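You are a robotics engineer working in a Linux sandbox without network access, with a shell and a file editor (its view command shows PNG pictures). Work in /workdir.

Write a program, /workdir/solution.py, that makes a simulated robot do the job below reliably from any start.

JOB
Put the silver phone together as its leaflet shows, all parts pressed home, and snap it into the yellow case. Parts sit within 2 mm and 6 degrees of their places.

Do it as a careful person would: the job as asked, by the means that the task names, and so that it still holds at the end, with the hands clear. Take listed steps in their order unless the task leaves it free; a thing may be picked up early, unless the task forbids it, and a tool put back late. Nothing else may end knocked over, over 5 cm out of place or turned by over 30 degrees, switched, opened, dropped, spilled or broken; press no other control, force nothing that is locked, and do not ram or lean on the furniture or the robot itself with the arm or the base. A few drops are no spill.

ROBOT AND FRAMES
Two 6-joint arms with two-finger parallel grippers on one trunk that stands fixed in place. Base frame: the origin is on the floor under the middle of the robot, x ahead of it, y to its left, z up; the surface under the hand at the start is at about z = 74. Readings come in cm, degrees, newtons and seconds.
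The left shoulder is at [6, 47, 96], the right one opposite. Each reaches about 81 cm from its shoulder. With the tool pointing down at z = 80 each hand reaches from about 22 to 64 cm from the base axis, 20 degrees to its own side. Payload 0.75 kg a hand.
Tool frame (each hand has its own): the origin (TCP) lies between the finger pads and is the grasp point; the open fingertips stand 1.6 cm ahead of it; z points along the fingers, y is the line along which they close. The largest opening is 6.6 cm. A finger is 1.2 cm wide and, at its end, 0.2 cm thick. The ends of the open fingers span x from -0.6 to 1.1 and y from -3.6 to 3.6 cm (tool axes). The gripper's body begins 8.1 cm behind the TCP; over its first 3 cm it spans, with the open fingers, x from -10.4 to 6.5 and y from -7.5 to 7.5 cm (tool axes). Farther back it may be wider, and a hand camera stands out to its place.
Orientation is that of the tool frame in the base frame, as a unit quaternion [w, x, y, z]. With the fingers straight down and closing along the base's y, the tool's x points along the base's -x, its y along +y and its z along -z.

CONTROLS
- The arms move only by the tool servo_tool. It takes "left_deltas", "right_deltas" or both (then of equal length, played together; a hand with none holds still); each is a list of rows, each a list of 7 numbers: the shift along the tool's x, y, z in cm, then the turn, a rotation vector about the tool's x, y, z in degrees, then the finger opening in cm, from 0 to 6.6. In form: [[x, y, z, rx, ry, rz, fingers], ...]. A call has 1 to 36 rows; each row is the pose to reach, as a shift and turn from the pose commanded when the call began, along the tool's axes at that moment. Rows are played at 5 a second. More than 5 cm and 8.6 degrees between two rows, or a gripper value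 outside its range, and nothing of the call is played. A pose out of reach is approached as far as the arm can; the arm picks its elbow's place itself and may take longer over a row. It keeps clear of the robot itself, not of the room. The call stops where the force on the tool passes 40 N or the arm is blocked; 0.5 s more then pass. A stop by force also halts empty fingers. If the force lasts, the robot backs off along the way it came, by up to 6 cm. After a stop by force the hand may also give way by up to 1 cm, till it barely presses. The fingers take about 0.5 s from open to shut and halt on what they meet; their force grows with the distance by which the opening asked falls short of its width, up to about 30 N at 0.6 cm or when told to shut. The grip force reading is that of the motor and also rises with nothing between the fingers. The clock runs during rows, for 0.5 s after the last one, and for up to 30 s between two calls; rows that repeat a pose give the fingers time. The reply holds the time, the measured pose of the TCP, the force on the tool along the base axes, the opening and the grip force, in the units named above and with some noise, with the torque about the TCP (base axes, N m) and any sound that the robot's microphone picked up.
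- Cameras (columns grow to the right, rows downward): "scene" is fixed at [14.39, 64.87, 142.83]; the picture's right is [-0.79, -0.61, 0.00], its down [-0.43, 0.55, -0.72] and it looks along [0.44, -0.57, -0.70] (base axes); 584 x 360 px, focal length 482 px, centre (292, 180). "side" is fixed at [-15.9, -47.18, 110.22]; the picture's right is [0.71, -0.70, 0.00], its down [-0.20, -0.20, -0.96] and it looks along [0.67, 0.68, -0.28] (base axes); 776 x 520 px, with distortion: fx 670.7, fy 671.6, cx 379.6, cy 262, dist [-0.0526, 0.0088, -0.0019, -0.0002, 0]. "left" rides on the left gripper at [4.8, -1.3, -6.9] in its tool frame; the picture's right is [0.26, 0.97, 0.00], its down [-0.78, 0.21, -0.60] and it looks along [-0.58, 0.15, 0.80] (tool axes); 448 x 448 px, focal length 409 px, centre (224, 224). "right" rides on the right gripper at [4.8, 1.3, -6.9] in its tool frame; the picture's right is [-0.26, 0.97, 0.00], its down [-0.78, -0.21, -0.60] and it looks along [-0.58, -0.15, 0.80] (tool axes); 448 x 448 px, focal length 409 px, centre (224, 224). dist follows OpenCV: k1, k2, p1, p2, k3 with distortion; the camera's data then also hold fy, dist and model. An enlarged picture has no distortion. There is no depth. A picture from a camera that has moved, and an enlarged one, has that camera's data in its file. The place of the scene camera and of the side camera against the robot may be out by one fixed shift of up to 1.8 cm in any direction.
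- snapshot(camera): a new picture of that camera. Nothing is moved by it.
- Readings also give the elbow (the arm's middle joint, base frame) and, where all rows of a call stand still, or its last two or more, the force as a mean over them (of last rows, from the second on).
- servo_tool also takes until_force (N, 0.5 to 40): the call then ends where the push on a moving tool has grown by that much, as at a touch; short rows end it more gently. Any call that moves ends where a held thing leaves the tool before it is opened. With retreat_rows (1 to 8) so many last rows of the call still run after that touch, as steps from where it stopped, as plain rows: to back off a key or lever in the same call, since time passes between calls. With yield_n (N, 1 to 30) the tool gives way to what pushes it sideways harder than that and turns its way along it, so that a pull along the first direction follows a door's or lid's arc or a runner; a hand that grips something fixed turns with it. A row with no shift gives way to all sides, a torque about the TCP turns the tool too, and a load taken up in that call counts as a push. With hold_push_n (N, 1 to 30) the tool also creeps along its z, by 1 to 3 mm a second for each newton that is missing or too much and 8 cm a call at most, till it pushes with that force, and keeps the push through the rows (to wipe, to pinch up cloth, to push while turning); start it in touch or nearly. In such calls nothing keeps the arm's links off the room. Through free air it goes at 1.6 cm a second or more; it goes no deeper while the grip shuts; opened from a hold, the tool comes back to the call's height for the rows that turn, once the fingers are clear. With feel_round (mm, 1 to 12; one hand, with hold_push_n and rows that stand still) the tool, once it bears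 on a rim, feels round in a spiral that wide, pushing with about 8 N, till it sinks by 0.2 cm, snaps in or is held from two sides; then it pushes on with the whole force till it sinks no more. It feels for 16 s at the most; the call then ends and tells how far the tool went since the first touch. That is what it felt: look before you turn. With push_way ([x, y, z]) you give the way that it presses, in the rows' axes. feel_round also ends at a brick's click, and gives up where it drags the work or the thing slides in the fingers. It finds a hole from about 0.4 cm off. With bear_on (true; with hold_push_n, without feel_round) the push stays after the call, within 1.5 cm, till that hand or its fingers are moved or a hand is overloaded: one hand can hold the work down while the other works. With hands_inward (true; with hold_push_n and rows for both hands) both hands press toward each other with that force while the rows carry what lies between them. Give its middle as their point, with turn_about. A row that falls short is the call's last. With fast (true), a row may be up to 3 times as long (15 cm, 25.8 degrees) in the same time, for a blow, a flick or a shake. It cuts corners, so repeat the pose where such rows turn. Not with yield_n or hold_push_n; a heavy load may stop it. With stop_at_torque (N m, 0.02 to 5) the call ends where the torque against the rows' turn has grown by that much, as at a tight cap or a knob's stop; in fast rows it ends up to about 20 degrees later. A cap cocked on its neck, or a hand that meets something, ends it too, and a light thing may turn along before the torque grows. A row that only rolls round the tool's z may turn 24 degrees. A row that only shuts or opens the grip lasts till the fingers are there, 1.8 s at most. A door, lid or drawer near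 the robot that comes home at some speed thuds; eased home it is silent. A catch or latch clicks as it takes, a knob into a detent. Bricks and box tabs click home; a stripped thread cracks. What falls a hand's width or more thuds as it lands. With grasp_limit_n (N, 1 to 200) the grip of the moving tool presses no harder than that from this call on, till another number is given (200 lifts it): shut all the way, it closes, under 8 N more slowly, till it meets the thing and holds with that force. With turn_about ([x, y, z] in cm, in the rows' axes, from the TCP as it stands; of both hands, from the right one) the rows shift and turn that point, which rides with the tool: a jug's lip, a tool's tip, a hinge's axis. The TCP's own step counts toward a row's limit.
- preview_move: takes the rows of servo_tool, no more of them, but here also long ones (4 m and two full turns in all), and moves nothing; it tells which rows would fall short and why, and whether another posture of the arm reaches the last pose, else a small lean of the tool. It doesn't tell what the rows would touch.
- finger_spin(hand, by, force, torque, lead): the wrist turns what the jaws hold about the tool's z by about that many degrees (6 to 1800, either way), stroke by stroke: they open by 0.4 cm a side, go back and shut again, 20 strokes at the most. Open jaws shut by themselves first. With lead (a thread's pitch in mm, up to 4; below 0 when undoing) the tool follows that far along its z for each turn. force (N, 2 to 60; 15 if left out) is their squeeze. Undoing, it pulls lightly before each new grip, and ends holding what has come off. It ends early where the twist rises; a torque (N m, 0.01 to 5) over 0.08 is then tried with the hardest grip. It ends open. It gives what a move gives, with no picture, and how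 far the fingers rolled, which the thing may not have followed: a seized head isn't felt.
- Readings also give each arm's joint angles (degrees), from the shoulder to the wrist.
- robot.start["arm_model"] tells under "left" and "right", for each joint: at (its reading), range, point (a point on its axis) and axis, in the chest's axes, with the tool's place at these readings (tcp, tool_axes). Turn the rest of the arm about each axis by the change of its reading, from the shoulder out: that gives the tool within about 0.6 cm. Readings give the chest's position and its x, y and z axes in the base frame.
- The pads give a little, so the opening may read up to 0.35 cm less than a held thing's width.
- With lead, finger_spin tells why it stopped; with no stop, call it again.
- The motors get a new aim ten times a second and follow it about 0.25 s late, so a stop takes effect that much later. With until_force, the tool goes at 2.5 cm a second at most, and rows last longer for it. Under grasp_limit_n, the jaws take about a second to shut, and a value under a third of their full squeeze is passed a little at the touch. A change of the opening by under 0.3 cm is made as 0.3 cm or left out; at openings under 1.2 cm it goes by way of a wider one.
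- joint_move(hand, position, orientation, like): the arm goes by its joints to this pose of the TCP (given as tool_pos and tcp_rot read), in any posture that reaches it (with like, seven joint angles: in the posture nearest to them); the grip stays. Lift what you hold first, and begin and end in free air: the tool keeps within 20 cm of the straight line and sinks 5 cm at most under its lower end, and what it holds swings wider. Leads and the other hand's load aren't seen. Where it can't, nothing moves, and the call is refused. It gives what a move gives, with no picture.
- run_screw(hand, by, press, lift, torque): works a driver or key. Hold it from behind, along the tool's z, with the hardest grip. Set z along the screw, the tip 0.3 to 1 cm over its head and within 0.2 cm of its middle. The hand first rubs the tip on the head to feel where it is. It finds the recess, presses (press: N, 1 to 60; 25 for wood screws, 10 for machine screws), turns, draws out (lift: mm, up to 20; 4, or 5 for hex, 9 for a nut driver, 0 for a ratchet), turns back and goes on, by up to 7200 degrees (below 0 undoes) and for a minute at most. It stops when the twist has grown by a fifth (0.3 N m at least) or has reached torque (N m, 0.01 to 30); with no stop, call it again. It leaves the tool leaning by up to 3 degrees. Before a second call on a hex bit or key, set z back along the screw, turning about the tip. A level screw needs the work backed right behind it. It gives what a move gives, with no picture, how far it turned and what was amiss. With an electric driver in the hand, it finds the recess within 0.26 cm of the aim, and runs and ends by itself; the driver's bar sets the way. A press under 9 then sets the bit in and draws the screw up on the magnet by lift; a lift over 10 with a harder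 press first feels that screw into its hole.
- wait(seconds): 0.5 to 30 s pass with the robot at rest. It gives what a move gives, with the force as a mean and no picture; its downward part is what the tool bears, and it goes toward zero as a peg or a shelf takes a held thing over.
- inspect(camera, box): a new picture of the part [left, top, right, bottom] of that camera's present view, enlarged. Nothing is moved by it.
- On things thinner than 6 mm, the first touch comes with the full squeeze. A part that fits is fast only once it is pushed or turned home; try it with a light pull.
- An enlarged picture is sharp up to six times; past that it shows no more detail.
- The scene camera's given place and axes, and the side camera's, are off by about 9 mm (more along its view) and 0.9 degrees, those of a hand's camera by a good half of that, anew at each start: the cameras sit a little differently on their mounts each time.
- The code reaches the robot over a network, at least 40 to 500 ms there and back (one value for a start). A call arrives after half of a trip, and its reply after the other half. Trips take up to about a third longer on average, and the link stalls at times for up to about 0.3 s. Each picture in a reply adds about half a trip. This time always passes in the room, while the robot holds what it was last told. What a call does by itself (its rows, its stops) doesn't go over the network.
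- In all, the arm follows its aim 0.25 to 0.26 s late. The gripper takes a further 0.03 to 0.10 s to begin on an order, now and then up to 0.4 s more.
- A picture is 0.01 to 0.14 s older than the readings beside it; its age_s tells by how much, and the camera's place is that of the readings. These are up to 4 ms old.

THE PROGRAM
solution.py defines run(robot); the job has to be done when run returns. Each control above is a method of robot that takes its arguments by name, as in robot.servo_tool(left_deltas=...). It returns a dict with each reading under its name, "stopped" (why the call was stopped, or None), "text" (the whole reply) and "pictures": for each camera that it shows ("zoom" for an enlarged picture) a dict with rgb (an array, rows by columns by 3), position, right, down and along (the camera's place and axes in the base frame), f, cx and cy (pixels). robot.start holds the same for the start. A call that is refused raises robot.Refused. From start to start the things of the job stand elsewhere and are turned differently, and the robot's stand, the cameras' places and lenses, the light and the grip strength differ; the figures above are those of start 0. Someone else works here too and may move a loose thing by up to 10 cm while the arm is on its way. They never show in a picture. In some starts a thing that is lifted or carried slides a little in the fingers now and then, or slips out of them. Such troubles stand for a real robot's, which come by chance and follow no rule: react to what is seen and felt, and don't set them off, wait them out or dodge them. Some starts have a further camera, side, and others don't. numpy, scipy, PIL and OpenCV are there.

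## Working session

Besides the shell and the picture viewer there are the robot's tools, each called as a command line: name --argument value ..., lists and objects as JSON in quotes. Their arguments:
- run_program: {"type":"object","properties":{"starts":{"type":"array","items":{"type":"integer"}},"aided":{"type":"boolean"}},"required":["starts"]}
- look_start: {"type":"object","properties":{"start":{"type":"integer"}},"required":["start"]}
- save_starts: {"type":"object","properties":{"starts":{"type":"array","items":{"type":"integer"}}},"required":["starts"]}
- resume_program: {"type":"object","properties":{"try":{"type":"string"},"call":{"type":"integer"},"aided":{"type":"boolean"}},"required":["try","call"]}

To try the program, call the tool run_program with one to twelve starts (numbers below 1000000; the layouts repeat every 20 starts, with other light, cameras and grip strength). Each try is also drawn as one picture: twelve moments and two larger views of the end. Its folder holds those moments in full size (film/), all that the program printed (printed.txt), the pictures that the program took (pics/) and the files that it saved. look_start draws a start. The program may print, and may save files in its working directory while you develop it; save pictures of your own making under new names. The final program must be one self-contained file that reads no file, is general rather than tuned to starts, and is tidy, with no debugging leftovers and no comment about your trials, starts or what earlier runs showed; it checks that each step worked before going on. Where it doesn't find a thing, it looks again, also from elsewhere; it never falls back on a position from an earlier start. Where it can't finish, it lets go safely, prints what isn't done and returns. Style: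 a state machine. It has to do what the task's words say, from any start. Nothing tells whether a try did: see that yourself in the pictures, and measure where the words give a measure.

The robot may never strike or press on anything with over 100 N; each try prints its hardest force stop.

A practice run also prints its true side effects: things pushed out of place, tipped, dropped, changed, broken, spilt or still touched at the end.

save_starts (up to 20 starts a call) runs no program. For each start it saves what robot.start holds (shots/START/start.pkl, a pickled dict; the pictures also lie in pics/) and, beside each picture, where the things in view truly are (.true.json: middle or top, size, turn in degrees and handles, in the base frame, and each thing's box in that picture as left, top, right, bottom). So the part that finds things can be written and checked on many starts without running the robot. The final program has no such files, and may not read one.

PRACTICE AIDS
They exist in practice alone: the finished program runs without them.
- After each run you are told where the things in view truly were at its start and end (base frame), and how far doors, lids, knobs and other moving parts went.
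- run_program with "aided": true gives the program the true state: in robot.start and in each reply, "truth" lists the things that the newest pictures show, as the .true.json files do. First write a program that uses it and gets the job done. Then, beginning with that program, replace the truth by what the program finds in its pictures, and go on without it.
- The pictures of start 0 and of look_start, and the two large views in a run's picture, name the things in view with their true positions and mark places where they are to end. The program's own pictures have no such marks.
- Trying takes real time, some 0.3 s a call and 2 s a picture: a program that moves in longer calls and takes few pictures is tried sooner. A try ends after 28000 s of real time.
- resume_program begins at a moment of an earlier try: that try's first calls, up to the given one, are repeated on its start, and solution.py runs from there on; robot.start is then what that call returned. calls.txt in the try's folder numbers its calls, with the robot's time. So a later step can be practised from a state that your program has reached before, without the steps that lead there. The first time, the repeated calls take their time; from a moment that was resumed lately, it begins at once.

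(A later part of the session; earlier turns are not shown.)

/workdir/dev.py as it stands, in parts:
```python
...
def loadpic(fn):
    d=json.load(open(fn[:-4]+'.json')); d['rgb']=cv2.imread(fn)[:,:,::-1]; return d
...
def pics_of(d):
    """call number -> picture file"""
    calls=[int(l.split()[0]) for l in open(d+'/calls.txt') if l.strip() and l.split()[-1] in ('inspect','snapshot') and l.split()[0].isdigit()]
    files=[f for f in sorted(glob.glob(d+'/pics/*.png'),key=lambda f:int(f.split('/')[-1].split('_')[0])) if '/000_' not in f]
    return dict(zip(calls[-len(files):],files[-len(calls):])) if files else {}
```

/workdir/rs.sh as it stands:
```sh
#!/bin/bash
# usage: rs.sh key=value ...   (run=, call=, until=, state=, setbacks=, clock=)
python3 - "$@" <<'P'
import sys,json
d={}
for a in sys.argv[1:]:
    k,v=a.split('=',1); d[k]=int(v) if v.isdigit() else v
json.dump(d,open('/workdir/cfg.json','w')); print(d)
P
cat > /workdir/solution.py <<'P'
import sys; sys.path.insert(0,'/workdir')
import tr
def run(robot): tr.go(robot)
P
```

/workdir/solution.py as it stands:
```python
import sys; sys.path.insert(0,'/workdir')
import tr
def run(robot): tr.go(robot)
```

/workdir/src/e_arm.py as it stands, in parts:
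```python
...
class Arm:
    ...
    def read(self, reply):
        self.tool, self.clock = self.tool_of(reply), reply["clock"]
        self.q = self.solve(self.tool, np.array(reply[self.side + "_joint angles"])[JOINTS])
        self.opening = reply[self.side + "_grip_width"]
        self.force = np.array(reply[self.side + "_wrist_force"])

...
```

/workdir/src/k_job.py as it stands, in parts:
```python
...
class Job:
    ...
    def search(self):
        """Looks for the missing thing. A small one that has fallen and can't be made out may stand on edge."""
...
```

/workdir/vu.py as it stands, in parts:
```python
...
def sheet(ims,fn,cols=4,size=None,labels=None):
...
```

resume_program --try "075_start109" --call 211 --aided true

```text
start 109: the program ran to its end; ended at 561 s after 111 calls; force stops 0; side effects: none; picture: runs/081_start109/film.png
truly, at the start (base frame, cm): yellow phone case middle [48.3, -5.9, 74.4], turned -89.0 degrees; earpiece speaker middle [39.8, 19.7, 75.5], turned -5.0 degrees; square loudspeaker middle [40.3, -29.3, 75.5], turned -77.0 degrees; vibration motor middle [42.6, -34.3, 75.5], turned 15.0 degrees; silver phone frame middle [29.4, -6.4, 74.3], turned -80.0 degrees; green logic board middle [46.8, 8.5, 75.4], turned -95.0 degrees; steel shield lid middle [48.7, 13.9, 75.4], turned -81.0 degrees; camera module middle [48.7, 18.9, 75.5], turned -104.0 degrees; blue charging board middle [38.0, -24.3, 75.5], turned -57.0 degrees; slim red battery middle [55.4, 30.1, 74.2], turned 77.0 degrees; black touch screen middle [48.0, -25.7, 75.4], turned -68.0 degrees; square parts board middle [44.8, -27.2, 74.6], turned -65.0 degrees; square parts board middle [43.5, 13.9, 74.6], turned -95.0 degrees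; smartphone leaflet middle [68.5, -8.0, 87.3], turned -89.0 degrees
truly, at the end (base frame, cm): yellow phone case middle [48.3, -5.9, 74.4], turned -89.0 degrees; earpiece speaker middle [30.3, 8.6, 74.2], turned -23.0 degrees; square loudspeaker middle [40.3, -29.3, 75.5], turned -77.0 degrees; vibration motor middle [42.6, -34.3, 75.5], turned 15.0 degrees; silver phone frame middle [30.2, 0.2, 74.3], turned -80.0 degrees; green logic board middle [29.7, 3.0, 74.3], turned -80.0 degrees; steel shield lid middle [29.6, 3.0, 74.5], turned -80.0 degrees; camera module middle [30.5, 5.4, 74.3], turned -81.0 degrees; blue charging board middle [38.0, -24.3, 75.5], turned -57.0 degrees; slim red battery middle [55.4, 30.1, 74.2], turned 77.0 degrees; black touch screen middle [48.0, -25.7, 75.4], turned -68.0 degrees; square parts board middle [43.5, 13.9, 74.6], turned -95.0 degrees; square parts board middle [44.8, -27.2, 74.6], turned -65.0 degrees; green plug middle [42.1, 42.1, 74.5], turned -90.0 degrees; smartphone leaflet middle [68.5, -8.0, 87.3], turned -89.0 degrees; green lead middle [30.9, 45.5, 74.2]
[222] grasp camera: Setback: the camera module isn't where it was
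Pressed home: camera module
stopped by cfg
calls 322 pics 45 clock 560
```

```bash
cd /workdir; rm -rf runs/079_start105/pics runs/078_start103/pics; ./rs.sh clock=3000
```

```text
{'clock': 3000}
```

run_program --starts '[118,119,120,121,122,123,124,125,126,127]' --aided true

```text
start 118: the program ran to its end; ended at 803 s after 515 calls; force stops 0; side effects: none; picture: runs/082_start118/film.png
truly, at the start (base frame, cm): yellow phone case middle [51.1, 1.8, 74.4], turned -87.0 degrees; earpiece speaker middle [37.1, 32.4, 75.5], turned -32.0 degrees; square loudspeaker middle [32.9, -17.4, 75.5], turned -102.0 degrees; vibration motor middle [33.0, -22.9, 75.5], turned -10.0 degrees; silver phone frame middle [38.4, 0.6, 74.3], turned -78.0 degrees; green logic board middle [38.3, 19.3, 75.4], turned -122.0 degrees; steel shield lid middle [42.4, 23.2, 75.4], turned -108.0 degrees; camera module middle [44.7, 27.6, 75.5], turned -131.0 degrees; blue charging board middle [32.9, -11.9, 75.5], turned -82.0 degrees; slim red battery middle [50.0, 31.0, 74.5], turned 169.0 degrees; black touch screen middle [41.4, -17.4, 75.4], turned -93.0 degrees; square parts board middle [37.9, -17.4, 74.6], turned -90.0 degrees; square parts board middle [37.7, 25.5, 74.6], turned -122.0 degrees; smartphone leaflet middle [68.9, 2.8, 87.3], turned -98.0 degrees
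truly, at the end (base frame, cm): yellow phone case middle [52.0, 36.4, 74.4], turned -67.0 degrees; earpiece speaker middle [48.9, 40.7, 74.4], turned -67.0 degrees; square loudspeaker middle [55.5, 32.2, 74.5], turned 113.0 degrees; vibration motor middle [52.4, 30.9, 74.4], turned -67.0 degrees; silver phone frame middle [52.0, 36.4, 74.5], turned -67.0 degrees; green logic board middle [50.9, 39.1, 74.4], turned -67.0 degrees; steel shield lid middle [50.8, 39.0, 74.6], turned -65.0 degrees; camera module middle [51.2, 41.6, 74.5], turned -67.0 degrees; blue charging board middle [53.8, 31.5, 74.5], turned -65.0 degrees; slim red battery middle [52.5, 35.2, 74.5], turned -67.0 degrees; black touch screen middle [52.0, 36.4, 74.9], turned -67.0 degrees; square parts board middle [37.7, 25.5, 74.6], turned -122.0 degrees; square parts board middle [37.9, -17.4, 74.6], turned -90.0 degrees; green lead middle [35.9, 55.5, 74.2]; blue silicone pad middle [42.0, -53.8, 75.4], turned -88.0 degrees; green plug middle [47.1, 52.1, 74.5], turned -90.0 degrees
Pressed home: logic board
Pressed home: shield lid
Pressed home: earpiece
Pressed home: camera module
Pressed home: charging board
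Pressed home: vibration motor
Pressed home: loudspeaker
Pressed home: battery
Pressed home: screen
Pressed home: phone
The phone is put together and in its case.
calls 515 pics 155 clock 803

start 119: the program ran to its end; ended at 853 s after 503 calls; force stops 0; side effects: none; picture: runs/082_start119/film.png
truly, at the start (base frame, cm): yellow phone case middle [43.3, -4.7, 74.4], turned -78.0 degrees; earpiece speaker middle [35.1, 21.2, 75.5], turned -9.0 degrees; square loudspeaker middle [38.3, -28.0, 75.5], turned -106.0 degrees; vibration motor middle [38.0, -33.5, 75.5], turned -14.0 degrees; silver phone frame middle [29.4, -3.5, 74.3], turned -125.0 degrees; green logic board middle [41.5, 9.6, 75.4], turned -99.0 degrees; steel shield lid middle [43.7, 14.9, 75.4], turned -85.0 degrees; camera module middle [44.0, 19.9, 75.5], turned -108.0 degrees; blue charging board middle [38.7, -22.5, 75.5], turned -86.0 degrees; slim red battery middle [26.8, 0.8, 74.6], turned -108.0 degrees; black touch screen middle [46.8, -28.6, 75.4], turned -97.0 degrees; square parts board middle [43.3, -28.3, 74.6], turned -94.0 degrees; square parts board middle [38.5, 15.1, 74.6], turned -99.0 degrees; smartphone leaflet middle [67.8, 3.0, 87.3], turned -79.0 degrees; open red phone middle [45.2, -63.8, 75.6], turned -93.0 degrees; blue silicone pad middle [37.0, -63.8, 75.4], turned -88.0 degrees
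truly, at the end (base frame, cm): yellow phone case middle [43.2, -4.7, 74.4], turned -78.0 degrees; earpiece speaker middle [40.9, 0.1, 74.5], turned -78.0 degrees; square loudspeaker middle [45.8, -9.5, 74.5], turned 102.0 degrees; vibration motor middle [42.5, -10.2, 74.4], turned -79.0 degrees; silver phone frame middle [43.2, -4.7, 74.5], turned -78.0 degrees; green logic board middle [42.6, -1.9, 74.4], turned -79.0 degrees; steel shield lid middle [42.5, -1.9, 74.6], turned -78.0 degrees; camera module middle [43.4, 0.6, 74.5], turned -78.0 degrees; blue charging board middle [44.1, -9.8, 74.5], turned -79.0 degrees; slim red battery middle [43.5, -6.0, 74.5], turned -78.0 degrees; black touch screen middle [43.2, -4.7, 74.9], turned -78.0 degrees; green lead middle [30.9, 45.5, 74.2]; square parts board middle [43.3, -28.3, 74.6], turned -94.0 degrees; square parts board middle [38.5, 15.2, 74.6], turned -99.0 degrees; blue silicone pad middle [37.0, -63.8, 75.4], turned -88.0 degrees; open red phone middle [45.2, -63.8, 75.6], turned -93.0 degrees
Pressed home: logic board
Pressed home: shield lid
Pressed home: earpiece
Pressed home: camera module
Pressed home: charging board
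Pressed home: vibration motor
Pressed home: loudspeaker
[388] grasp battery: Setback: the battery isn't where it was
Pressed home: battery
Pressed home: screen
Pressed home: phone
The phone is put together and in its case.
calls 503 pics 159 clock 853

start 120: the program ran to its end; ended at 870 s after 588 calls; force stops 0; side effects: none; picture: runs/082_start120/film.png
truly, at the start (base frame, cm): yellow phone case middle [48.8, 7.9, 74.4], turned -98.0 degrees; earpiece speaker middle [36.5, 33.9, 75.5], turned 19.0 degrees; square loudspeaker middle [46.5, -13.7, 75.5], turned -113.0 degrees; vibration motor middle [45.4, -19.1, 75.5], turned -21.0 degrees; silver phone frame middle [34.5, 6.3, 74.3], turned -106.0 degrees; green logic board middle [47.4, 26.4, 75.4], turned -71.0 degrees; steel shield lid middle [47.0, 32.1, 75.4], turned -57.0 degrees; camera module middle [45.0, 36.7, 75.5], turned -80.0 degrees; blue charging board middle [48.3, -6.1, 75.2], turned 94.0 degrees; slim red battery middle [46.9, -4.6, 74.6], turned -10.0 degrees; black touch screen middle [54.8, -15.3, 75.4], turned -104.0 degrees; square parts board middle [42.2, 30.0, 74.6], turned -71.0 degrees; smartphone leaflet middle [67.1, 22.0, 87.3], turned -97.0 degrees; square parts board middle [51.4, -14.6, 74.6], turned -101.0 degrees
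truly, at the end (base frame, cm): yellow phone case middle [48.7, 7.9, 74.4], turned -98.0 degrees; earpiece speaker middle [48.2, 13.1, 74.4], turned -97.0 degrees; square loudspeaker middle [49.5, 2.5, 74.5], turned 82.0 degrees; vibration motor middle [46.3, 3.0, 74.4], turned -98.0 degrees; silver phone frame middle [48.7, 7.9, 74.5], turned -98.0 degrees; green logic board middle [49.1, 10.7, 74.4], turned -98.0 degrees; steel shield lid middle [49.0, 10.7, 74.6], turned -96.0 degrees; camera module middle [50.6, 12.8, 74.5], turned -98.0 degrees; blue charging board middle [47.8, 2.7, 74.5], turned -97.0 degrees; slim red battery middle [48.5, 6.6, 74.5], turned -97.0 degrees; black touch screen middle [48.7, 7.9, 74.9], turned -98.0 degrees; square parts board middle [42.1, 30.0, 74.6], turned -71.0 degrees; blue silicone pad middle [42.0, -48.8, 75.4], turned -88.0 degrees; open red phone middle [50.2, -48.8, 75.6], turned -93.0 degrees; green lead middle [35.9, 60.5, 74.2]; green plug middle [47.2, 57.1, 74.5], turned -90.0 degrees
Pressed home: logic board
Pressed home: shield lid
Pressed home: earpiece
Pressed home: camera module
Pressed home: charging board
Pressed home: vibration motor
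Pressed home: loudspeaker
Pressed home: battery
Pressed home: screen
Pressed home: phone
The phone is put together and in its case.
calls 588 pics 171 clock 870

start 121: the program ran to its end; ended at 880 s after 638 calls; force stops 0; side effects: none; picture: runs/082_start121/film.png
truly, at the start (base frame, cm): yellow phone case middle [51.6, -1.9, 74.4], turned 92.0 degrees; earpiece speaker middle [44.4, 30.2, 75.5], turned 2.0 degrees; square loudspeaker middle [30.2, -15.1, 75.5], turned -97.0 degrees; vibration motor middle [30.7, -20.5, 75.5], turned -5.0 degrees; silver phone frame middle [35.0, 9.3, 74.3], turned -96.0 degrees; green logic board middle [52.7, 20.0, 75.4], turned -88.0 degrees; steel shield lid middle [53.9, 25.5, 75.4], turned -74.0 degrees; camera module middle [53.4, 30.5, 75.5], turned -97.0 degrees; blue charging board middle [29.7, -9.6, 75.5], turned -77.0 degrees; slim red battery middle [33.7, 18.9, 74.6], turned -131.0 degrees; black touch screen middle [38.7, -14.3, 75.4], turned -88.0 degrees; square parts board middle [35.2, -14.6, 74.6], turned -85.0 degrees; square parts board middle [48.8, 24.8, 74.6], turned -88.0 degrees; smartphone leaflet middle [73.2, 6.3, 87.3], turned -83.0 degrees
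truly, at the end (base frame, cm): yellow phone case middle [33.9, 19.5, 74.4], turned 91.0 degrees; earpiece speaker middle [35.3, 14.4, 74.4], turned 91.0 degrees; square loudspeaker middle [32.3, 24.7, 74.5], turned -89.0 degrees; vibration motor middle [35.6, 24.8, 74.4], turned 91.0 degrees; silver phone frame middle [33.9, 19.5, 74.5], turned 91.0 degrees; green logic board middle [34.0, 16.6, 74.4], turned 91.0 degrees; steel shield lid middle [34.1, 16.6, 74.6], turned 92.0 degrees; camera module middle [32.8, 14.4, 74.5], turned 90.0 degrees; blue charging board middle [34.1, 24.8, 74.5], turned 91.0 degrees; slim red battery middle [33.9, 20.8, 74.5], turned 91.0 degrees; black touch screen middle [33.9, 19.5, 74.9], turned 91.0 degrees; square parts board middle [35.2, -14.6, 74.6], turned -85.0 degrees; green lead middle [35.9, 55.5, 74.2]; square parts board middle [48.7, 24.9, 74.6], turned -88.0 degrees; blue silicone pad middle [42.0, -53.8, 75.4], turned -88.0 degrees; green plug middle [47.2, 52.1, 74.5], turned -90.0 degrees
Pressed home: logic board
Pressed home: shield lid
Pressed home: earpiece
Pressed home: camera module
Pressed home: charging board
Pressed home: vibration motor
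Pressed home: loudspeaker
Pressed home: battery
Pressed home: screen
Not yet in its seat: phone
Not yet in its seat: phone
Pressed home: phone
The phone is put together and in its case.
calls 638 pics 188 clock 880

start 122: the program ran to its end; ended at 526 s after 372 calls; force stops 0; side effects: none; picture: runs/082_start122/film.png
truly, at the start (base frame, cm): yellow phone case middle [37.8, -0.3, 74.4], turned -79.0 degrees; earpiece speaker middle [22.9, 24.0, 75.5], turned 23.0 degrees; square loudspeaker middle [26.9, -23.8, 75.5], turned -79.0 degrees; vibration motor middle [29.1, -28.9, 75.5], turned 13.0 degrees; silver phone frame middle [27.9, -0.6, 74.3], turned -94.0 degrees; green logic board middle [34.4, 17.5, 75.4], turned -67.0 degrees; steel shield lid middle [33.5, 23.1, 75.4], turned -53.0 degrees; camera module middle [31.2, 27.5, 75.5], turned -76.0 degrees; blue charging board middle [24.8, -18.8, 75.5], turned -59.0 degrees; slim red battery middle [40.8, 2.6, 75.0], turned -69.0 degrees; black touch screen middle [34.7, -20.5, 75.4], turned -70.0 degrees; square parts board middle [31.5, -21.8, 74.6], turned -67.0 degrees; square parts board middle [28.9, 20.6, 74.6], turned -67.0 degrees; white touch screen middle [48.4, -58.8, 75.4], turned -87.0 degrees; open red phone middle [40.2, -58.8, 75.6], turned -93.0 degrees; long parts board middle [44.3, -58.8, 74.6], turned -90.0 degrees
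truly, at the end (base frame, cm): yellow phone case middle [37.8, -0.3, 74.4], turned -79.0 degrees; earpiece speaker middle [20.4, 17.5, 74.5], turned -156.0 degrees; square loudspeaker middle [26.9, -23.8, 75.5], turned -79.0 degrees; vibration motor middle [29.1, -28.9, 75.5], turned 13.0 degrees; silver phone frame middle [29.5, -3.6, 74.3], turned -73.0 degrees; green logic board middle [28.6, -0.8, 74.3], turned -73.0 degrees; steel shield lid middle [28.5, -0.9, 74.5], turned -73.0 degrees; camera module middle [31.1, 27.5, 75.5], turned -76.0 degrees; blue charging board middle [24.8, -18.8, 75.5], turned -59.0 degrees; slim red battery middle [40.8, 2.6, 75.0], turned -69.0 degrees; black touch screen middle [34.7, -20.5, 75.4], turned -70.0 degrees; square parts board middle [31.5, -21.8, 74.6], turned -67.0 degrees; square parts board middle [28.9, 20.6, 74.6], turned -67.0 degrees; green plug middle [37.2, 47.1, 74.5], turned -90.0 degrees; green lead middle [25.9, 50.5, 74.2]; green plug middle [37.2, 53.9, 74.5], turned -90.0 degrees
Pressed home: logic board
Pressed home: shield lid
[188] lower earpiece: Setback: stopped in row 10 (left hand): the held thing left the tool; the commanded pose is now the measured one
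[197] choose earpiece: Setback: there is no way to move the earpiece
Brushing over the spot where it may stand: earpiece
[214] topple earpiece: Setback: no hand can brush over the earpiece
[227] choose earpiece: Setback: there is no way to move the earpiece
Brushing over the spot where it may stand: earpiece
[246] topple earpiece: Setback: no hand can brush over the earpiece
[260] choose earpiece: Setback: there is no way to move the earpiece
Brushing over the spot where it may stand: earpiece
[280] topple earpiece: Setback: the left arm fell short
[295] choose earpiece: Setback: there is no way to move the earpiece
[314] choose earpiece: Setback: there is no way to move the earpiece
[332] choose earpiece: Setback: there is no way to move the earpiece
[351] choose earpiece: Setback: there is no way to move the earpiece
[370] choose earpiece: Setback: there is no way to move the earpiece
Not done: earpiece, camera module, charging board, vibration motor, loudspeaker, battery, screen, phone
calls 372 pics 198 clock 526

start 123: the program ran to its end; ended at 965 s after 599 calls; force stops 0; side effects: none; picture: runs/082_start123/film.png
truly, at the start (base frame, cm): yellow phone case middle [51.4, -5.6, 74.4], turned -43.0 degrees; earpiece speaker middle [33.5, 21.8, 75.5], turned 16.0 degrees; square loudspeaker middle [40.1, -29.4, 75.5], turned -98.0 degrees; vibration motor middle [40.5, -34.9, 75.5], turned -6.0 degrees; silver phone frame middle [37.8, -6.8, 74.3], turned -90.0 degrees; green logic board middle [44.1, 13.9, 75.4], turned -74.0 degrees; steel shield lid middle [44.0, 19.6, 75.4], turned -60.0 degrees; camera module middle [42.2, 24.3, 75.5], turned -83.0 degrees; blue charging board middle [39.7, -23.9, 75.5], turned -78.0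 degrees; slim red battery middle [40.9, 8.8, 74.6], turned 12.0 degrees; black touch screen middle [48.6, -28.8, 75.4], turned -89.0 degrees; square parts board middle [45.1, -29.0, 74.6], turned -86.0 degrees; square parts board middle [39.1, 17.7, 74.6], turned -74.0 degrees; blue silicone pad middle [42.0, -63.8, 75.4], turned -88.0 degrees
truly, at the end (base frame, cm): yellow phone case middle [40.3, -13.3, 74.4], turned -24.0 degrees; earpiece speaker middle [35.0, -12.4, 74.4], turned -24.0 degrees; square loudspeaker middle [45.7, -14.0, 74.5], turned 157.0 degrees; vibration motor middle [44.3, -17.0, 74.5], turned -24.0 degrees; silver phone frame middle [40.3, -13.3, 74.5], turned -24.0 degrees; green logic board middle [37.6, -12.1, 74.4], turned -24.0 degrees; steel shield lid middle [37.6, -12.2, 74.6], turned -23.0 degrees; camera module middle [36.1, -10.1, 74.5], turned -24.0 degrees; blue charging board middle [44.9, -15.6, 74.5], turned -24.0 degrees; slim red battery middle [41.5, -13.8, 74.5], turned -24.0 degrees; black touch screen middle [40.3, -13.3, 74.9], turned -24.0 degrees; green lead middle [35.9, 45.5, 74.2]; square parts board middle [45.1, -29.0, 74.6], turned -86.0 degrees; square parts board middle [39.1, 17.7, 74.6], turned -74.0 degrees; green plug middle [47.2, 42.1, 74.5], turned -90.0 degrees; green plug middle [47.2, 48.9, 74.5], turned -90.0 degrees
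Pressed home: logic board
Pressed home: shield lid
Pressed home: earpiece
Pressed home: camera module
[282] lower charger: Setback: stopped in row 4 (right hand): the held thing left the tool; the commanded pose is now the measured one
Pressed home: charging board
Pressed home: vibration motor
Pressed home: loudspeaker
[440] grasp battery: Setback: stopped in row 3 (left hand): the held thing left the tool; the commanded pose is now the measured one
[466] lower battery: Setback: stopped in row 4 (left hand): the held thing left the tool; the commanded pose is now the measured one
Pressed home: battery
Pressed home: screen
Pressed home: phone
The phone is put together and in its case.
calls 599 pics 169 clock 965

start 124: the program ran to its end; ended at 813 s after 552 calls; force stops 0; side effects: none; picture: runs/082_start124/film.png
truly, at the start (base frame, cm): yellow phone case middle [50.7, -6.8, 74.7], turned 151.0 degrees; earpiece speaker middle [40.1, 15.0, 75.5], turned 0.0 degrees; square loudspeaker middle [41.0, -33.9, 75.5], turned -112.0 degrees; vibration motor middle [40.0, -39.3, 75.5], turned -20.0 degrees; silver phone frame middle [36.3, -16.1, 74.3], turned -84.0 degrees; green logic board middle [48.1, 4.5, 75.4], turned -90.0 degrees; steel shield lid middle [49.5, 10.0, 75.4], turned -76.0 degrees; camera module middle [49.1, 15.0, 75.5], turned -99.0 degrees; blue charging board middle [41.9, -28.5, 75.5], turned -92.0 degrees; slim red battery middle [52.5, -1.6, 74.5], turned 72.0 degrees; black touch screen middle [49.3, -35.4, 75.4], turned -103.0 degrees; square parts board middle [45.9, -34.8, 74.6], turned -100.0 degrees; square parts board middle [44.3, 9.5, 74.6], turned -90.0 degrees; blue silicone pad middle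 [42.0, -68.8, 75.4], turned -88.0 degrees; open red phone middle [50.2, -68.8, 75.6], turned -93.0 degrees; long parts board middle [54.3, -68.8, 74.6], turned -90.0 degrees
truly, at the end (base frame, cm): yellow phone case middle [39.5, -14.6, 74.4], turned 152.0 degrees; earpiece speaker middle [44.7, -15.9, 74.4], turned 151.0 degrees; square loudspeaker middle [34.2, -13.5, 74.5], turned -28.0 degrees; vibration motor middle [35.8, -10.6, 74.4], turned 152.0 degrees; silver phone frame middle [39.5, -14.6, 74.5], turned 152.0 degrees; green logic board middle [42.1, -16.0, 74.4], turned 152.0 degrees; steel shield lid middle [42.1, -15.9, 74.6], turned 150.0 degrees; camera module middle [43.5, -18.2, 74.5], turned 152.0 degrees; blue charging board middle [35.1, -11.9, 74.5], turned 152.0 degrees; slim red battery middle [38.4, -14.0, 74.5], turned 152.0 degrees; black touch screen middle [39.5, -14.6, 74.9], turned 152.0 degrees; green lead middle [35.9, 40.5, 74.2]; square parts board middle [45.8, -34.8, 74.6], turned -100.0 degrees; white plug middle [46.9, 52.1, 74.4], turned -90.0 degrees; square parts board middle [44.3, 9.6, 74.6], turned -90.0 degrees
Pressed home: logic board
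Pressed home: shield lid
Pressed home: earpiece
Pressed home: camera module
Pressed home: charging board
Pressed home: vibration motor
Pressed home: loudspeaker
Pressed home: battery
Pressed home: screen
Pressed home: phone
The phone is put together and in its case.
calls 552 pics 161 clock 813

start 125: the program ran to its end; ended at 812 s after 512 calls; force stops 0; side effects: none; picture: runs/082_start125/film.png
truly, at the start (base frame, cm): yellow phone case middle [56.6, -5.9, 74.4], turned -89.0 degrees; earpiece speaker middle [46.4, 24.8, 75.5], turned -7.0 degrees; square loudspeaker middle [48.2, -24.3, 75.5], turned -120.0 degrees; vibration motor middle [46.5, -29.5, 75.5], turned -28.0 degrees; silver phone frame middle [43.5, -5.2, 74.3], turned -110.0 degrees; green logic board middle [53.1, 13.4, 75.4], turned -97.0 degrees; steel shield lid middle [55.2, 18.7, 75.4], turned -83.0 degrees; camera module middle [55.4, 23.7, 75.5], turned -106.0 degrees; blue charging board middle [50.0, -19.1, 75.5], turned -100.0 degrees; slim red battery middle [36.1, 11.1, 74.2], turned -158.0 degrees; black touch screen middle [56.3, -26.9, 75.4], turned -111.0 degrees; square parts board middle [53.0, -25.8, 74.6], turned -108.0 degrees; square parts board middle [49.9, 18.9, 74.6], turned -97.0 degrees
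truly, at the end (base frame, cm): yellow phone case middle [38.6, -16.4, 74.4], turned -89.0 degrees; earpiece speaker middle [37.3, -11.3, 74.4], turned -90.0 degrees; square loudspeaker middle [40.1, -21.6, 74.5], turned 91.0 degrees; vibration motor middle [36.9, -21.6, 74.5], turned -90.0 degrees; silver phone frame middle [38.6, -16.4, 74.5], turned -90.0 degrees; green logic board middle [38.6, -13.5, 74.4], turned -89.0 degrees; steel shield lid middle [38.5, -13.5, 74.6], turned -89.0 degrees; camera module middle [39.8, -11.2, 74.5], turned -91.0 degrees; blue charging board middle [38.4, -21.6, 74.5], turned -90.0 degrees; slim red battery middle [38.6, -17.7, 74.5], turned -90.0 degrees; black touch screen middle [38.6, -16.4, 74.9], turned -89.0 degrees; green lead middle [40.9, 45.5, 74.2]; green plug middle [52.2, 42.1, 74.5], turned -90.0 degrees; square parts board middle [49.8, 18.9, 74.6], turned -97.0 degrees; square parts board middle [53.0, -25.8, 74.6], turned -108.0 degrees; green plug middle [52.2, 48.9, 74.5], turned -90.0 degrees
Pressed home: logic board
Pressed home: shield lid
Pressed home: earpiece
Pressed home: camera module
Pressed home: charging board
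Pressed home: vibration motor
Pressed home: loudspeaker
[369] grasp battery: Setback: the battery isn't where it was
Pressed home: battery
Pressed home: screen
Pressed home: phone
The phone is put together and in its case.
calls 512 pics 156 clock 812

start 126: the program ran to its end; ended at 776 s after 546 calls; force stops 1, the hardest at 47 N; side effects: none; picture: runs/082_start126/film.png
truly, at the start (base frame, cm): yellow phone case middle [52.9, 3.9, 74.4], turned -93.0 degrees; earpiece speaker middle [40.8, 30.6, 75.5], turned -18.0 degrees; square loudspeaker middle [40.3, -14.5, 75.5], turned -119.0 degrees; vibration motor middle [38.7, -19.8, 75.5], turned -27.0 degrees; silver phone frame middle [41.8, 3.6, 74.3], turned -105.0 degrees; green logic board middle [45.1, 18.2, 75.4], turned -108.0 degrees; steel shield lid middle [48.2, 23.0, 75.4], turned -94.0 degrees; camera module middle [49.3, 27.8, 75.5], turned -117.0 degrees; blue charging board middle [41.9, -9.3, 75.5], turned -99.0 degrees; slim red battery middle [55.8, 6.5, 75.1], turned -159.0 degrees; black touch screen middle [48.4, -17.0, 75.4], turned -110.0 degrees; square parts board middle [45.1, -16.0, 74.6], turned -107.0 degrees; square parts board middle [43.1, 24.1, 74.6], turned -108.0 degrees
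truly, at the end (base frame, cm): yellow phone case middle [48.5, 36.1, 74.4], turned -13.0 degrees; earpiece speaker middle [43.2, 36.0, 74.4], turned -12.0 degrees; square loudspeaker middle [53.9, 36.3, 74.5], turned 167.0 degrees; vibration motor middle [53.2, 33.2, 74.4], turned -11.0 degrees; silver phone frame middle [48.5, 36.1, 74.5], turned -13.0 degrees; green logic board middle [45.7, 36.7, 74.4], turned -13.0 degrees; steel shield lid middle [45.7, 36.6, 74.6], turned -14.0 degrees; camera module middle [43.8, 38.5, 74.5], turned -13.0 degrees; blue charging board middle [53.5, 34.6, 74.5], turned -12.0 degrees; slim red battery middle [49.8, 35.8, 74.5], turned -13.0 degrees; black touch screen middle [48.5, 36.1, 74.9], turned -14.0 degrees; square parts board middle [43.1, 24.1, 74.6], turned -108.0 degrees; square parts board middle [45.1, -16.0, 74.6], turned -107.0 degrees; blue silicone pad middle [47.0, -53.8, 75.4], turned -88.0 degrees; open red phone middle [55.2, -53.8, 75.6], turned -93.0 degrees
Pressed home: logic board
Pressed home: shield lid
Pressed home: earpiece
Pressed home: camera module
Pressed home: charging board
Pressed home: vibration motor
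[390] press speaker: Setback: stopped in row 8 (right hand): the force on the tool passed its limit at 47 N (the readings are from after the stop); the commanded pose is now the measured one
Pressed home: loudspeaker
Pressed home: battery
Pressed home: screen
Pressed home: phone
The phone is put together and in its case.
calls 546 pics 161 clock 776

start 127: the program ran to its end; ended at 798 s after 561 calls; force stops 0; side effects: none; picture: runs/082_start127/film.png
truly, at the start (base frame, cm): yellow phone case middle [51.9, -0.3, 74.4], turned -65.0 degrees; earpiece speaker middle [41.1, 28.0, 75.5], turned 8.0 degrees; square loudspeaker middle [39.9, -23.2, 75.5], turned -109.0 degrees; vibration motor middle [39.3, -28.7, 75.5], turned -17.0 degrees; silver phone frame middle [36.1, -2.5, 74.3], turned -86.0 degrees; green logic board middle [50.5, 18.7, 75.4], turned -82.0 degrees; steel shield lid middle [51.1, 24.4, 75.4], turned -68.0 degrees; camera module middle [50.0, 29.2, 75.5], turned -91.0 degrees; blue charging board middle [40.6, -17.8, 75.5], turned -89.0 degrees; slim red battery middle [51.8, 6.3, 75.1], turned -178.0 degrees; black touch screen middle [48.4, -24.3, 75.4], turned -100.0 degrees; square parts board middle [46.0, 23.1, 74.6], turned -82.0 degrees; square parts board middle [44.9, -23.9, 74.6], turned -97.0 degrees; smartphone leaflet middle [69.8, 8.4, 87.3], turned -91.0 degrees; blue silicone pad middle [42.0, -58.8, 75.4], turned -88.0 degrees
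truly, at the end (base frame, cm): yellow phone case middle [30.7, -15.3, 74.4], turned -85.0 degrees; earpiece speaker middle [29.0, -10.2, 74.4], turned -85.0 degrees; square loudspeaker middle [32.6, -20.3, 74.5], turned 95.0 degrees; vibration motor middle [29.3, -20.6, 74.4], turned -84.0 degrees; silver phone frame middle [30.7, -15.3, 74.5], turned -85.0 degrees; green logic board middle [30.4, -12.4, 74.4], turned -85.0 degrees; steel shield lid middle [30.3, -12.4, 74.6], turned -85.0 degrees; camera module middle [31.5, -10.0, 74.5], turned -85.0 degrees; blue charging board middle [30.9, -20.5, 74.5], turned -84.0 degrees; slim red battery middle [30.8, -16.5, 74.5], turned -85.0 degrees; black touch screen middle [30.7, -15.3, 74.9], turned -85.0 degrees; square parts board middle [44.9, -23.9, 74.6], turned -97.0 degrees; square parts board middle [46.0, 23.1, 74.6], turned -82.0 degrees; blue silicone pad middle [42.0, -58.8, 75.4], turned -88.0 degrees; open red phone middle [50.2, -58.8, 75.6], turned -93.0 degrees
Pressed home: logic board
Pressed home: shield lid
Pressed home: earpiece
Pressed home: camera module
Pressed home: charging board
Pressed home: vibration motor
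Pressed home: loudspeaker
[395] grasp battery: Setback: the yellow case isn't where it was
Pressed home: battery
Pressed home: screen
[489] grasp frame: Setback: the yellow case isn't where it was
Pressed home: phone
The phone is put together and in its case.
calls 561 pics 171 clock 798
```

```bash
cd /workdir; grep -v "ease\|follow" runs/082_start122/log.txt | sed -n '/GRASP earpiece/,$p' | head -30 | cut -c1-190; ls runs/082_start122/*.jpg | tail -22 | xargs -n1 basename | tr '\n' ' '; python3 - <<'E'
from dev import *
m=pics_of('runs/082_start122'); ks=[k for k in m if 188<k<232][:12]
sheet([loadpic(m[k])['rgb'] for k in ks],'v/a.jpg',4,400,[str(k) for k in ks])
E
```

```text
[172] t=265 GRASP earpiece
  [175] see earpiece s1.00 v1.00 (22.18,24.31,75.35) yaw 23.3 tilt 0.1 moved [-0.06  0.02  0.05  0.11  0.01  0.12] true [22.9, 24.0] z[75.3, 75.7] yaw 23.0 tilt 0
  [177] see earpiece s1.00 v1.00 (22.18,24.29,75.33) yaw 23.3 tilt 0.1 moved [-0.02 -0.02  0.02  0.06  0.13  0.06] true [22.9, 24.0] z[75.3, 75.7] yaw 23.0 tilt 0
  [184] clasp left width 2.10 opening 2.03 force 8.5
  [187] held s1.00 v0.95 moved [-0.03 -0.    0.02  0.09  0.21  0.23] opening 2.03 (22.08,24.24,77.70) yaw 23.1 tilt 0.4 true [22.8, 23.9] z[77.7, 78.0] yaw 23.0 tilt 0
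[187] t=285 LOWER earpiece
  [188] stopped: stopped in row 10 (left hand): the held thing left the tool; the commanded pose is now the measured one
  TROUBLE stopped in row 10 (left hand): the held thing left the tool; the commanded pose is now the measured one
[188] t=289 BACK_OFF earpiece
[190] t=291 CHOOSE earpiece
  plan earpiece left turn 0 at [ 0.3  -0.    0.11] lean 12 room 1.4 bite 0.29 cost 1.43 seat cpu 0.0
[190] t=291 SEARCH earpiece
  [196] pick_out earpiece face [(0.48, [25.6, 2.5, 74.3], 5), (0.4, [28.5, 2.0, 74.9], 2), (0.5, [25.6, 2.6, 74.4], 5), (0.47, [26.5, 2.6, 74.1], 5)]
  [197] pick_out earpiece back [(1.0, [19.9, 17.8, 74.1], 19, True)]
  [197] see earpiece s1.00 v0.98 (19.85,17.79,74.09) yaw 23.7 tilt 19.1 moved [ -4.37   1.59  -3.55  14.85 -15.01  42.97] true [20.4, 17.5] z[74.0, 74.9] yaw -156.0 tilt 155
[197] t=294 CHOOSE earpiece
  TROUBLE there is no way to move the earpiece
[197] t=294 BACK_OFF earpiece
[197] t=294 CHOOSE earpiece
[197] t=294 SEARCH earpiece
  [201] pick_out frame face [(0.98, [28.7, -3.3, 74.1], 0)]
  [201] see frame s0.98 v1.00 (28.67,-3.27,74.05) yaw -73.3 tilt 0.2 moved [-0.04 -0.06  0.03  0.25  0.    0.14] true [29.5, -3.6] z[74.0, 74.6] yaw -73.0 tilt 0
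[201] t=304 CHOOSE earpiece
[201] t=304 SEARCH earpiece
  [207] pick_out earpiece face [(0.25, [23.4, 17.0, 74.2], 1), (0.3, [21.8, 23.8, 74.3], 15), (0.3, [32.9, 16.7, 73.7], 1)]
  [211] pick_out earpiece back [(0.6, [20.2, 15.9, 75.1], 0, True), (0.59, [20.5, 15.6, 74.1], 1, False), (0.6, [20.5, 15.6, 74.1], 1, True), (0.43, [20.7, 27.7, 74.6], 1, True)]
  [213] pick_out earpiece face []
  [214] pick_out earpiece back [(0.97, [19.8, 17.8, 74.3], 25, True)]
  [214] see earpiece s0.97 v1.00 (19.84,17.83,74.31) yaw 24.1 tilt 24.7 moved [ 0.07  0.07  0.21 -6.49 -6.54  1.83] true [20.4, 17.5] z[74.0, 74.9] yaw -156.0 tilt 155
[214] t=320 CHOOSE earpiece
s0146_lower_shield.jpg s0159_check_shield.jpg s0170_check_shield.jpg s0172_grasp_earpiece.jpg s0190_search_earpiece.jpg s0197_search_earpiece.jpg s0201_search_earpiece.jpg s0214_search_earpiece.jpg s0227_search_earpiece.jpg s0232_search_earpiece.jpg s0246_search_earpiece.jpg s0260_search_earpiece.jpg s0265_search_earpiece.jpg s0281_search_earpiece.jpg s0295_search_earpiece.jpg s0300_search_earpiece.jpg s0314_search_earpiece.jpg s0319_search_earpiece.jpg s0332_search_earpiece.jpg s0337_search_earpiece.jpg s0351_search_earpiece.jpg s0356_search_earpiece.jpg 
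```

View /workdir/v/a.jpg

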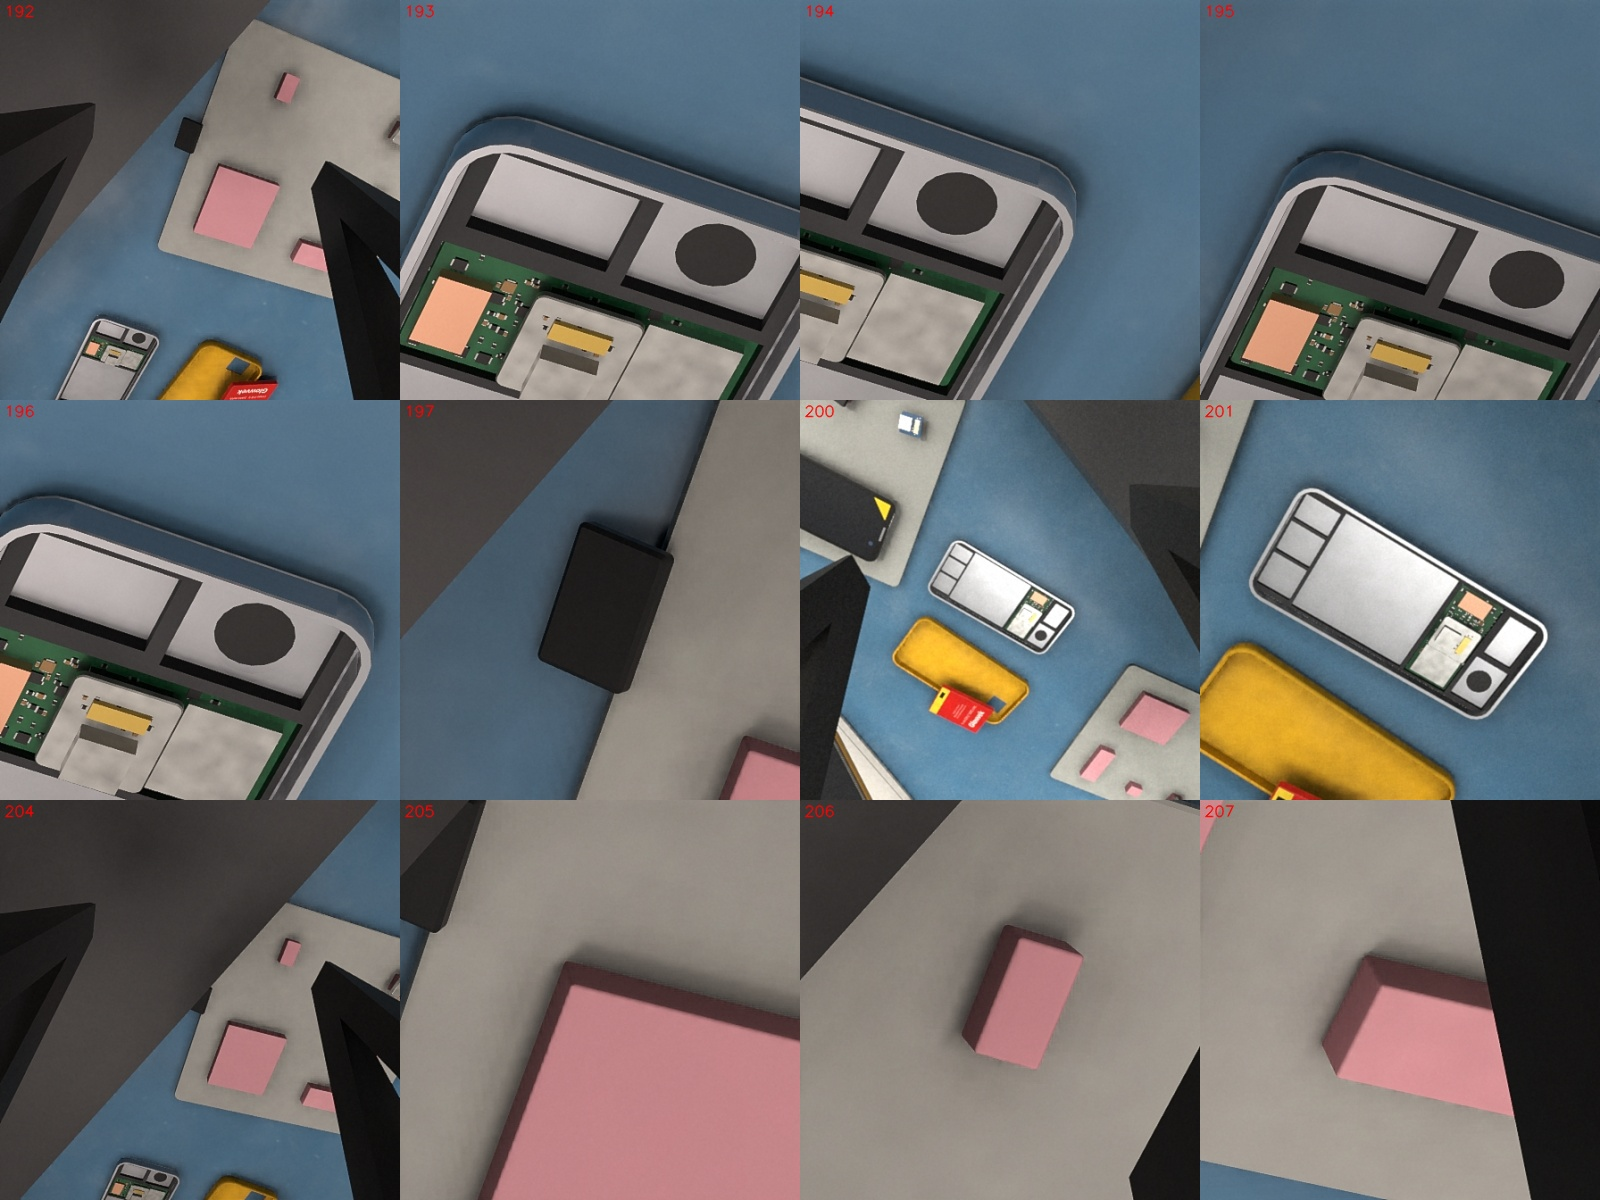

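```bash
cd /workdir && cat > t60.py <<'E'
import glob,re,os
rows=[];N=0
for d in sorted(glob.glob('runs/*_start*')):
    r=int(d[5:8])
    if r<55 or not os.path.exists(d+'/log.txt'): continue
    L=open(d+'/log.txt').read().split('\n')
    if not L[0].startswith('[0]') or r in(74,75): continue
    N+=1; done='in its case' in open(d+'/printed.txt').read()
    for i,l in enumerate(L):
        if 'TROUBLE' in l and ('left the tool' in l or 'slipped' in l):
            key=next((re.search(r'plan (\w+)',x).group(1) for x in L[i::-1] if x.startswith('  plan')),'?')
            st=next((x.split()[2] for x in L[i::-1] if x.startswith('[')),'?')
            nxt=next((x for x in L[i:] if f'see {key}' in x),'')
            m=re.search(r'true (\[.*?\]) z(\[.*?\]).*tilt (\S+)',nxt)
            rows.append((key,d[5:],st,m.groups() if m else None,done))
print(N,len(rows))
for r in sorted(rows,key=lambda r:r[:2]): print(*r)
E
python3 t60.py
```

```text
50 22
battery 073_start86 LOWER ('[43.3, 3.9]', '[74.0, 74.4]', '0') True
battery 073_start91 LOWER ('[40.6, 15.5]', '[74.0, 75.3]', '7') True
battery 082_start123 GRASP ('[41.0, 8.9]', '[74.0, 75.3]', '9') True
battery 082_start123 LOWER ('[28.5, -2.0]', '[74.2, 74.6]', '0') True
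charger 073_start84 LOWER ('[34.9, -14.0]', '[74.0, 74.4]', '0') False
charger 073_start85 GRASP ('[49.9, -19.1]', '[75.3, 76.9]', '92') False
charger 073_start86 LOWER ('[29.5, 3.6]', '[74.0, 74.4]', '0') True
charger 082_start123 LOWER ('[37.8, -19.5]', '[74.0, 74.4]', '0') True
earpiece 060_start40 LOWER ('[32.3, 20.2]', '[74.0, 74.4]', '0') False
earpiece 066_start61 LOWER ('[30.9, 33.5]', '[74.1, 74.5]', '180') False
earpiece 066_start64 SLIDE ('[28.8, 3.6]', '[74.1, 74.7]', '7') False
earpiece 071_start76 LOWER ('[41.4, 22.4]', '[74.0, 75.2]', '21') True
earpiece 071_start76 LOWER ('[36.5, 10.5]', '[74.0, 74.4]', '0') True
earpiece 073_start87 LOWER ('[35.2, 17.5]', '[74.0, 74.4]', '0') True
earpiece 082_start122 LOWER ('[20.4, 17.5]', '[74.0, 74.9]', '155') False
frame 071_start76 LOWER ('[33.9, 5.4]', '[74.0, 74.6]', '0') True
frame 073_start83 GRASP ('[30.0, -1.6]', '[74.0, 74.6]', '0') True
motor 060_start52 GRASP ('[30.3, 2.0]', '[74.1, 74.8]', '12') False
motor 060_start52 GRASP ('[29.9, 2.0]', '[74.1, 74.8]', '12') False
screen 071_start74 GRASP ('[46.8, -18.8]', '[75.3, 75.6]', '0') True
screen 073_start84 LOWER ('[45.0, -24.8]', '[74.4, 75.7]', '10') False
shield 066_start67 GRASP ('[51.0, 24.4]', '[75.3, 75.4]', '0') False
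```

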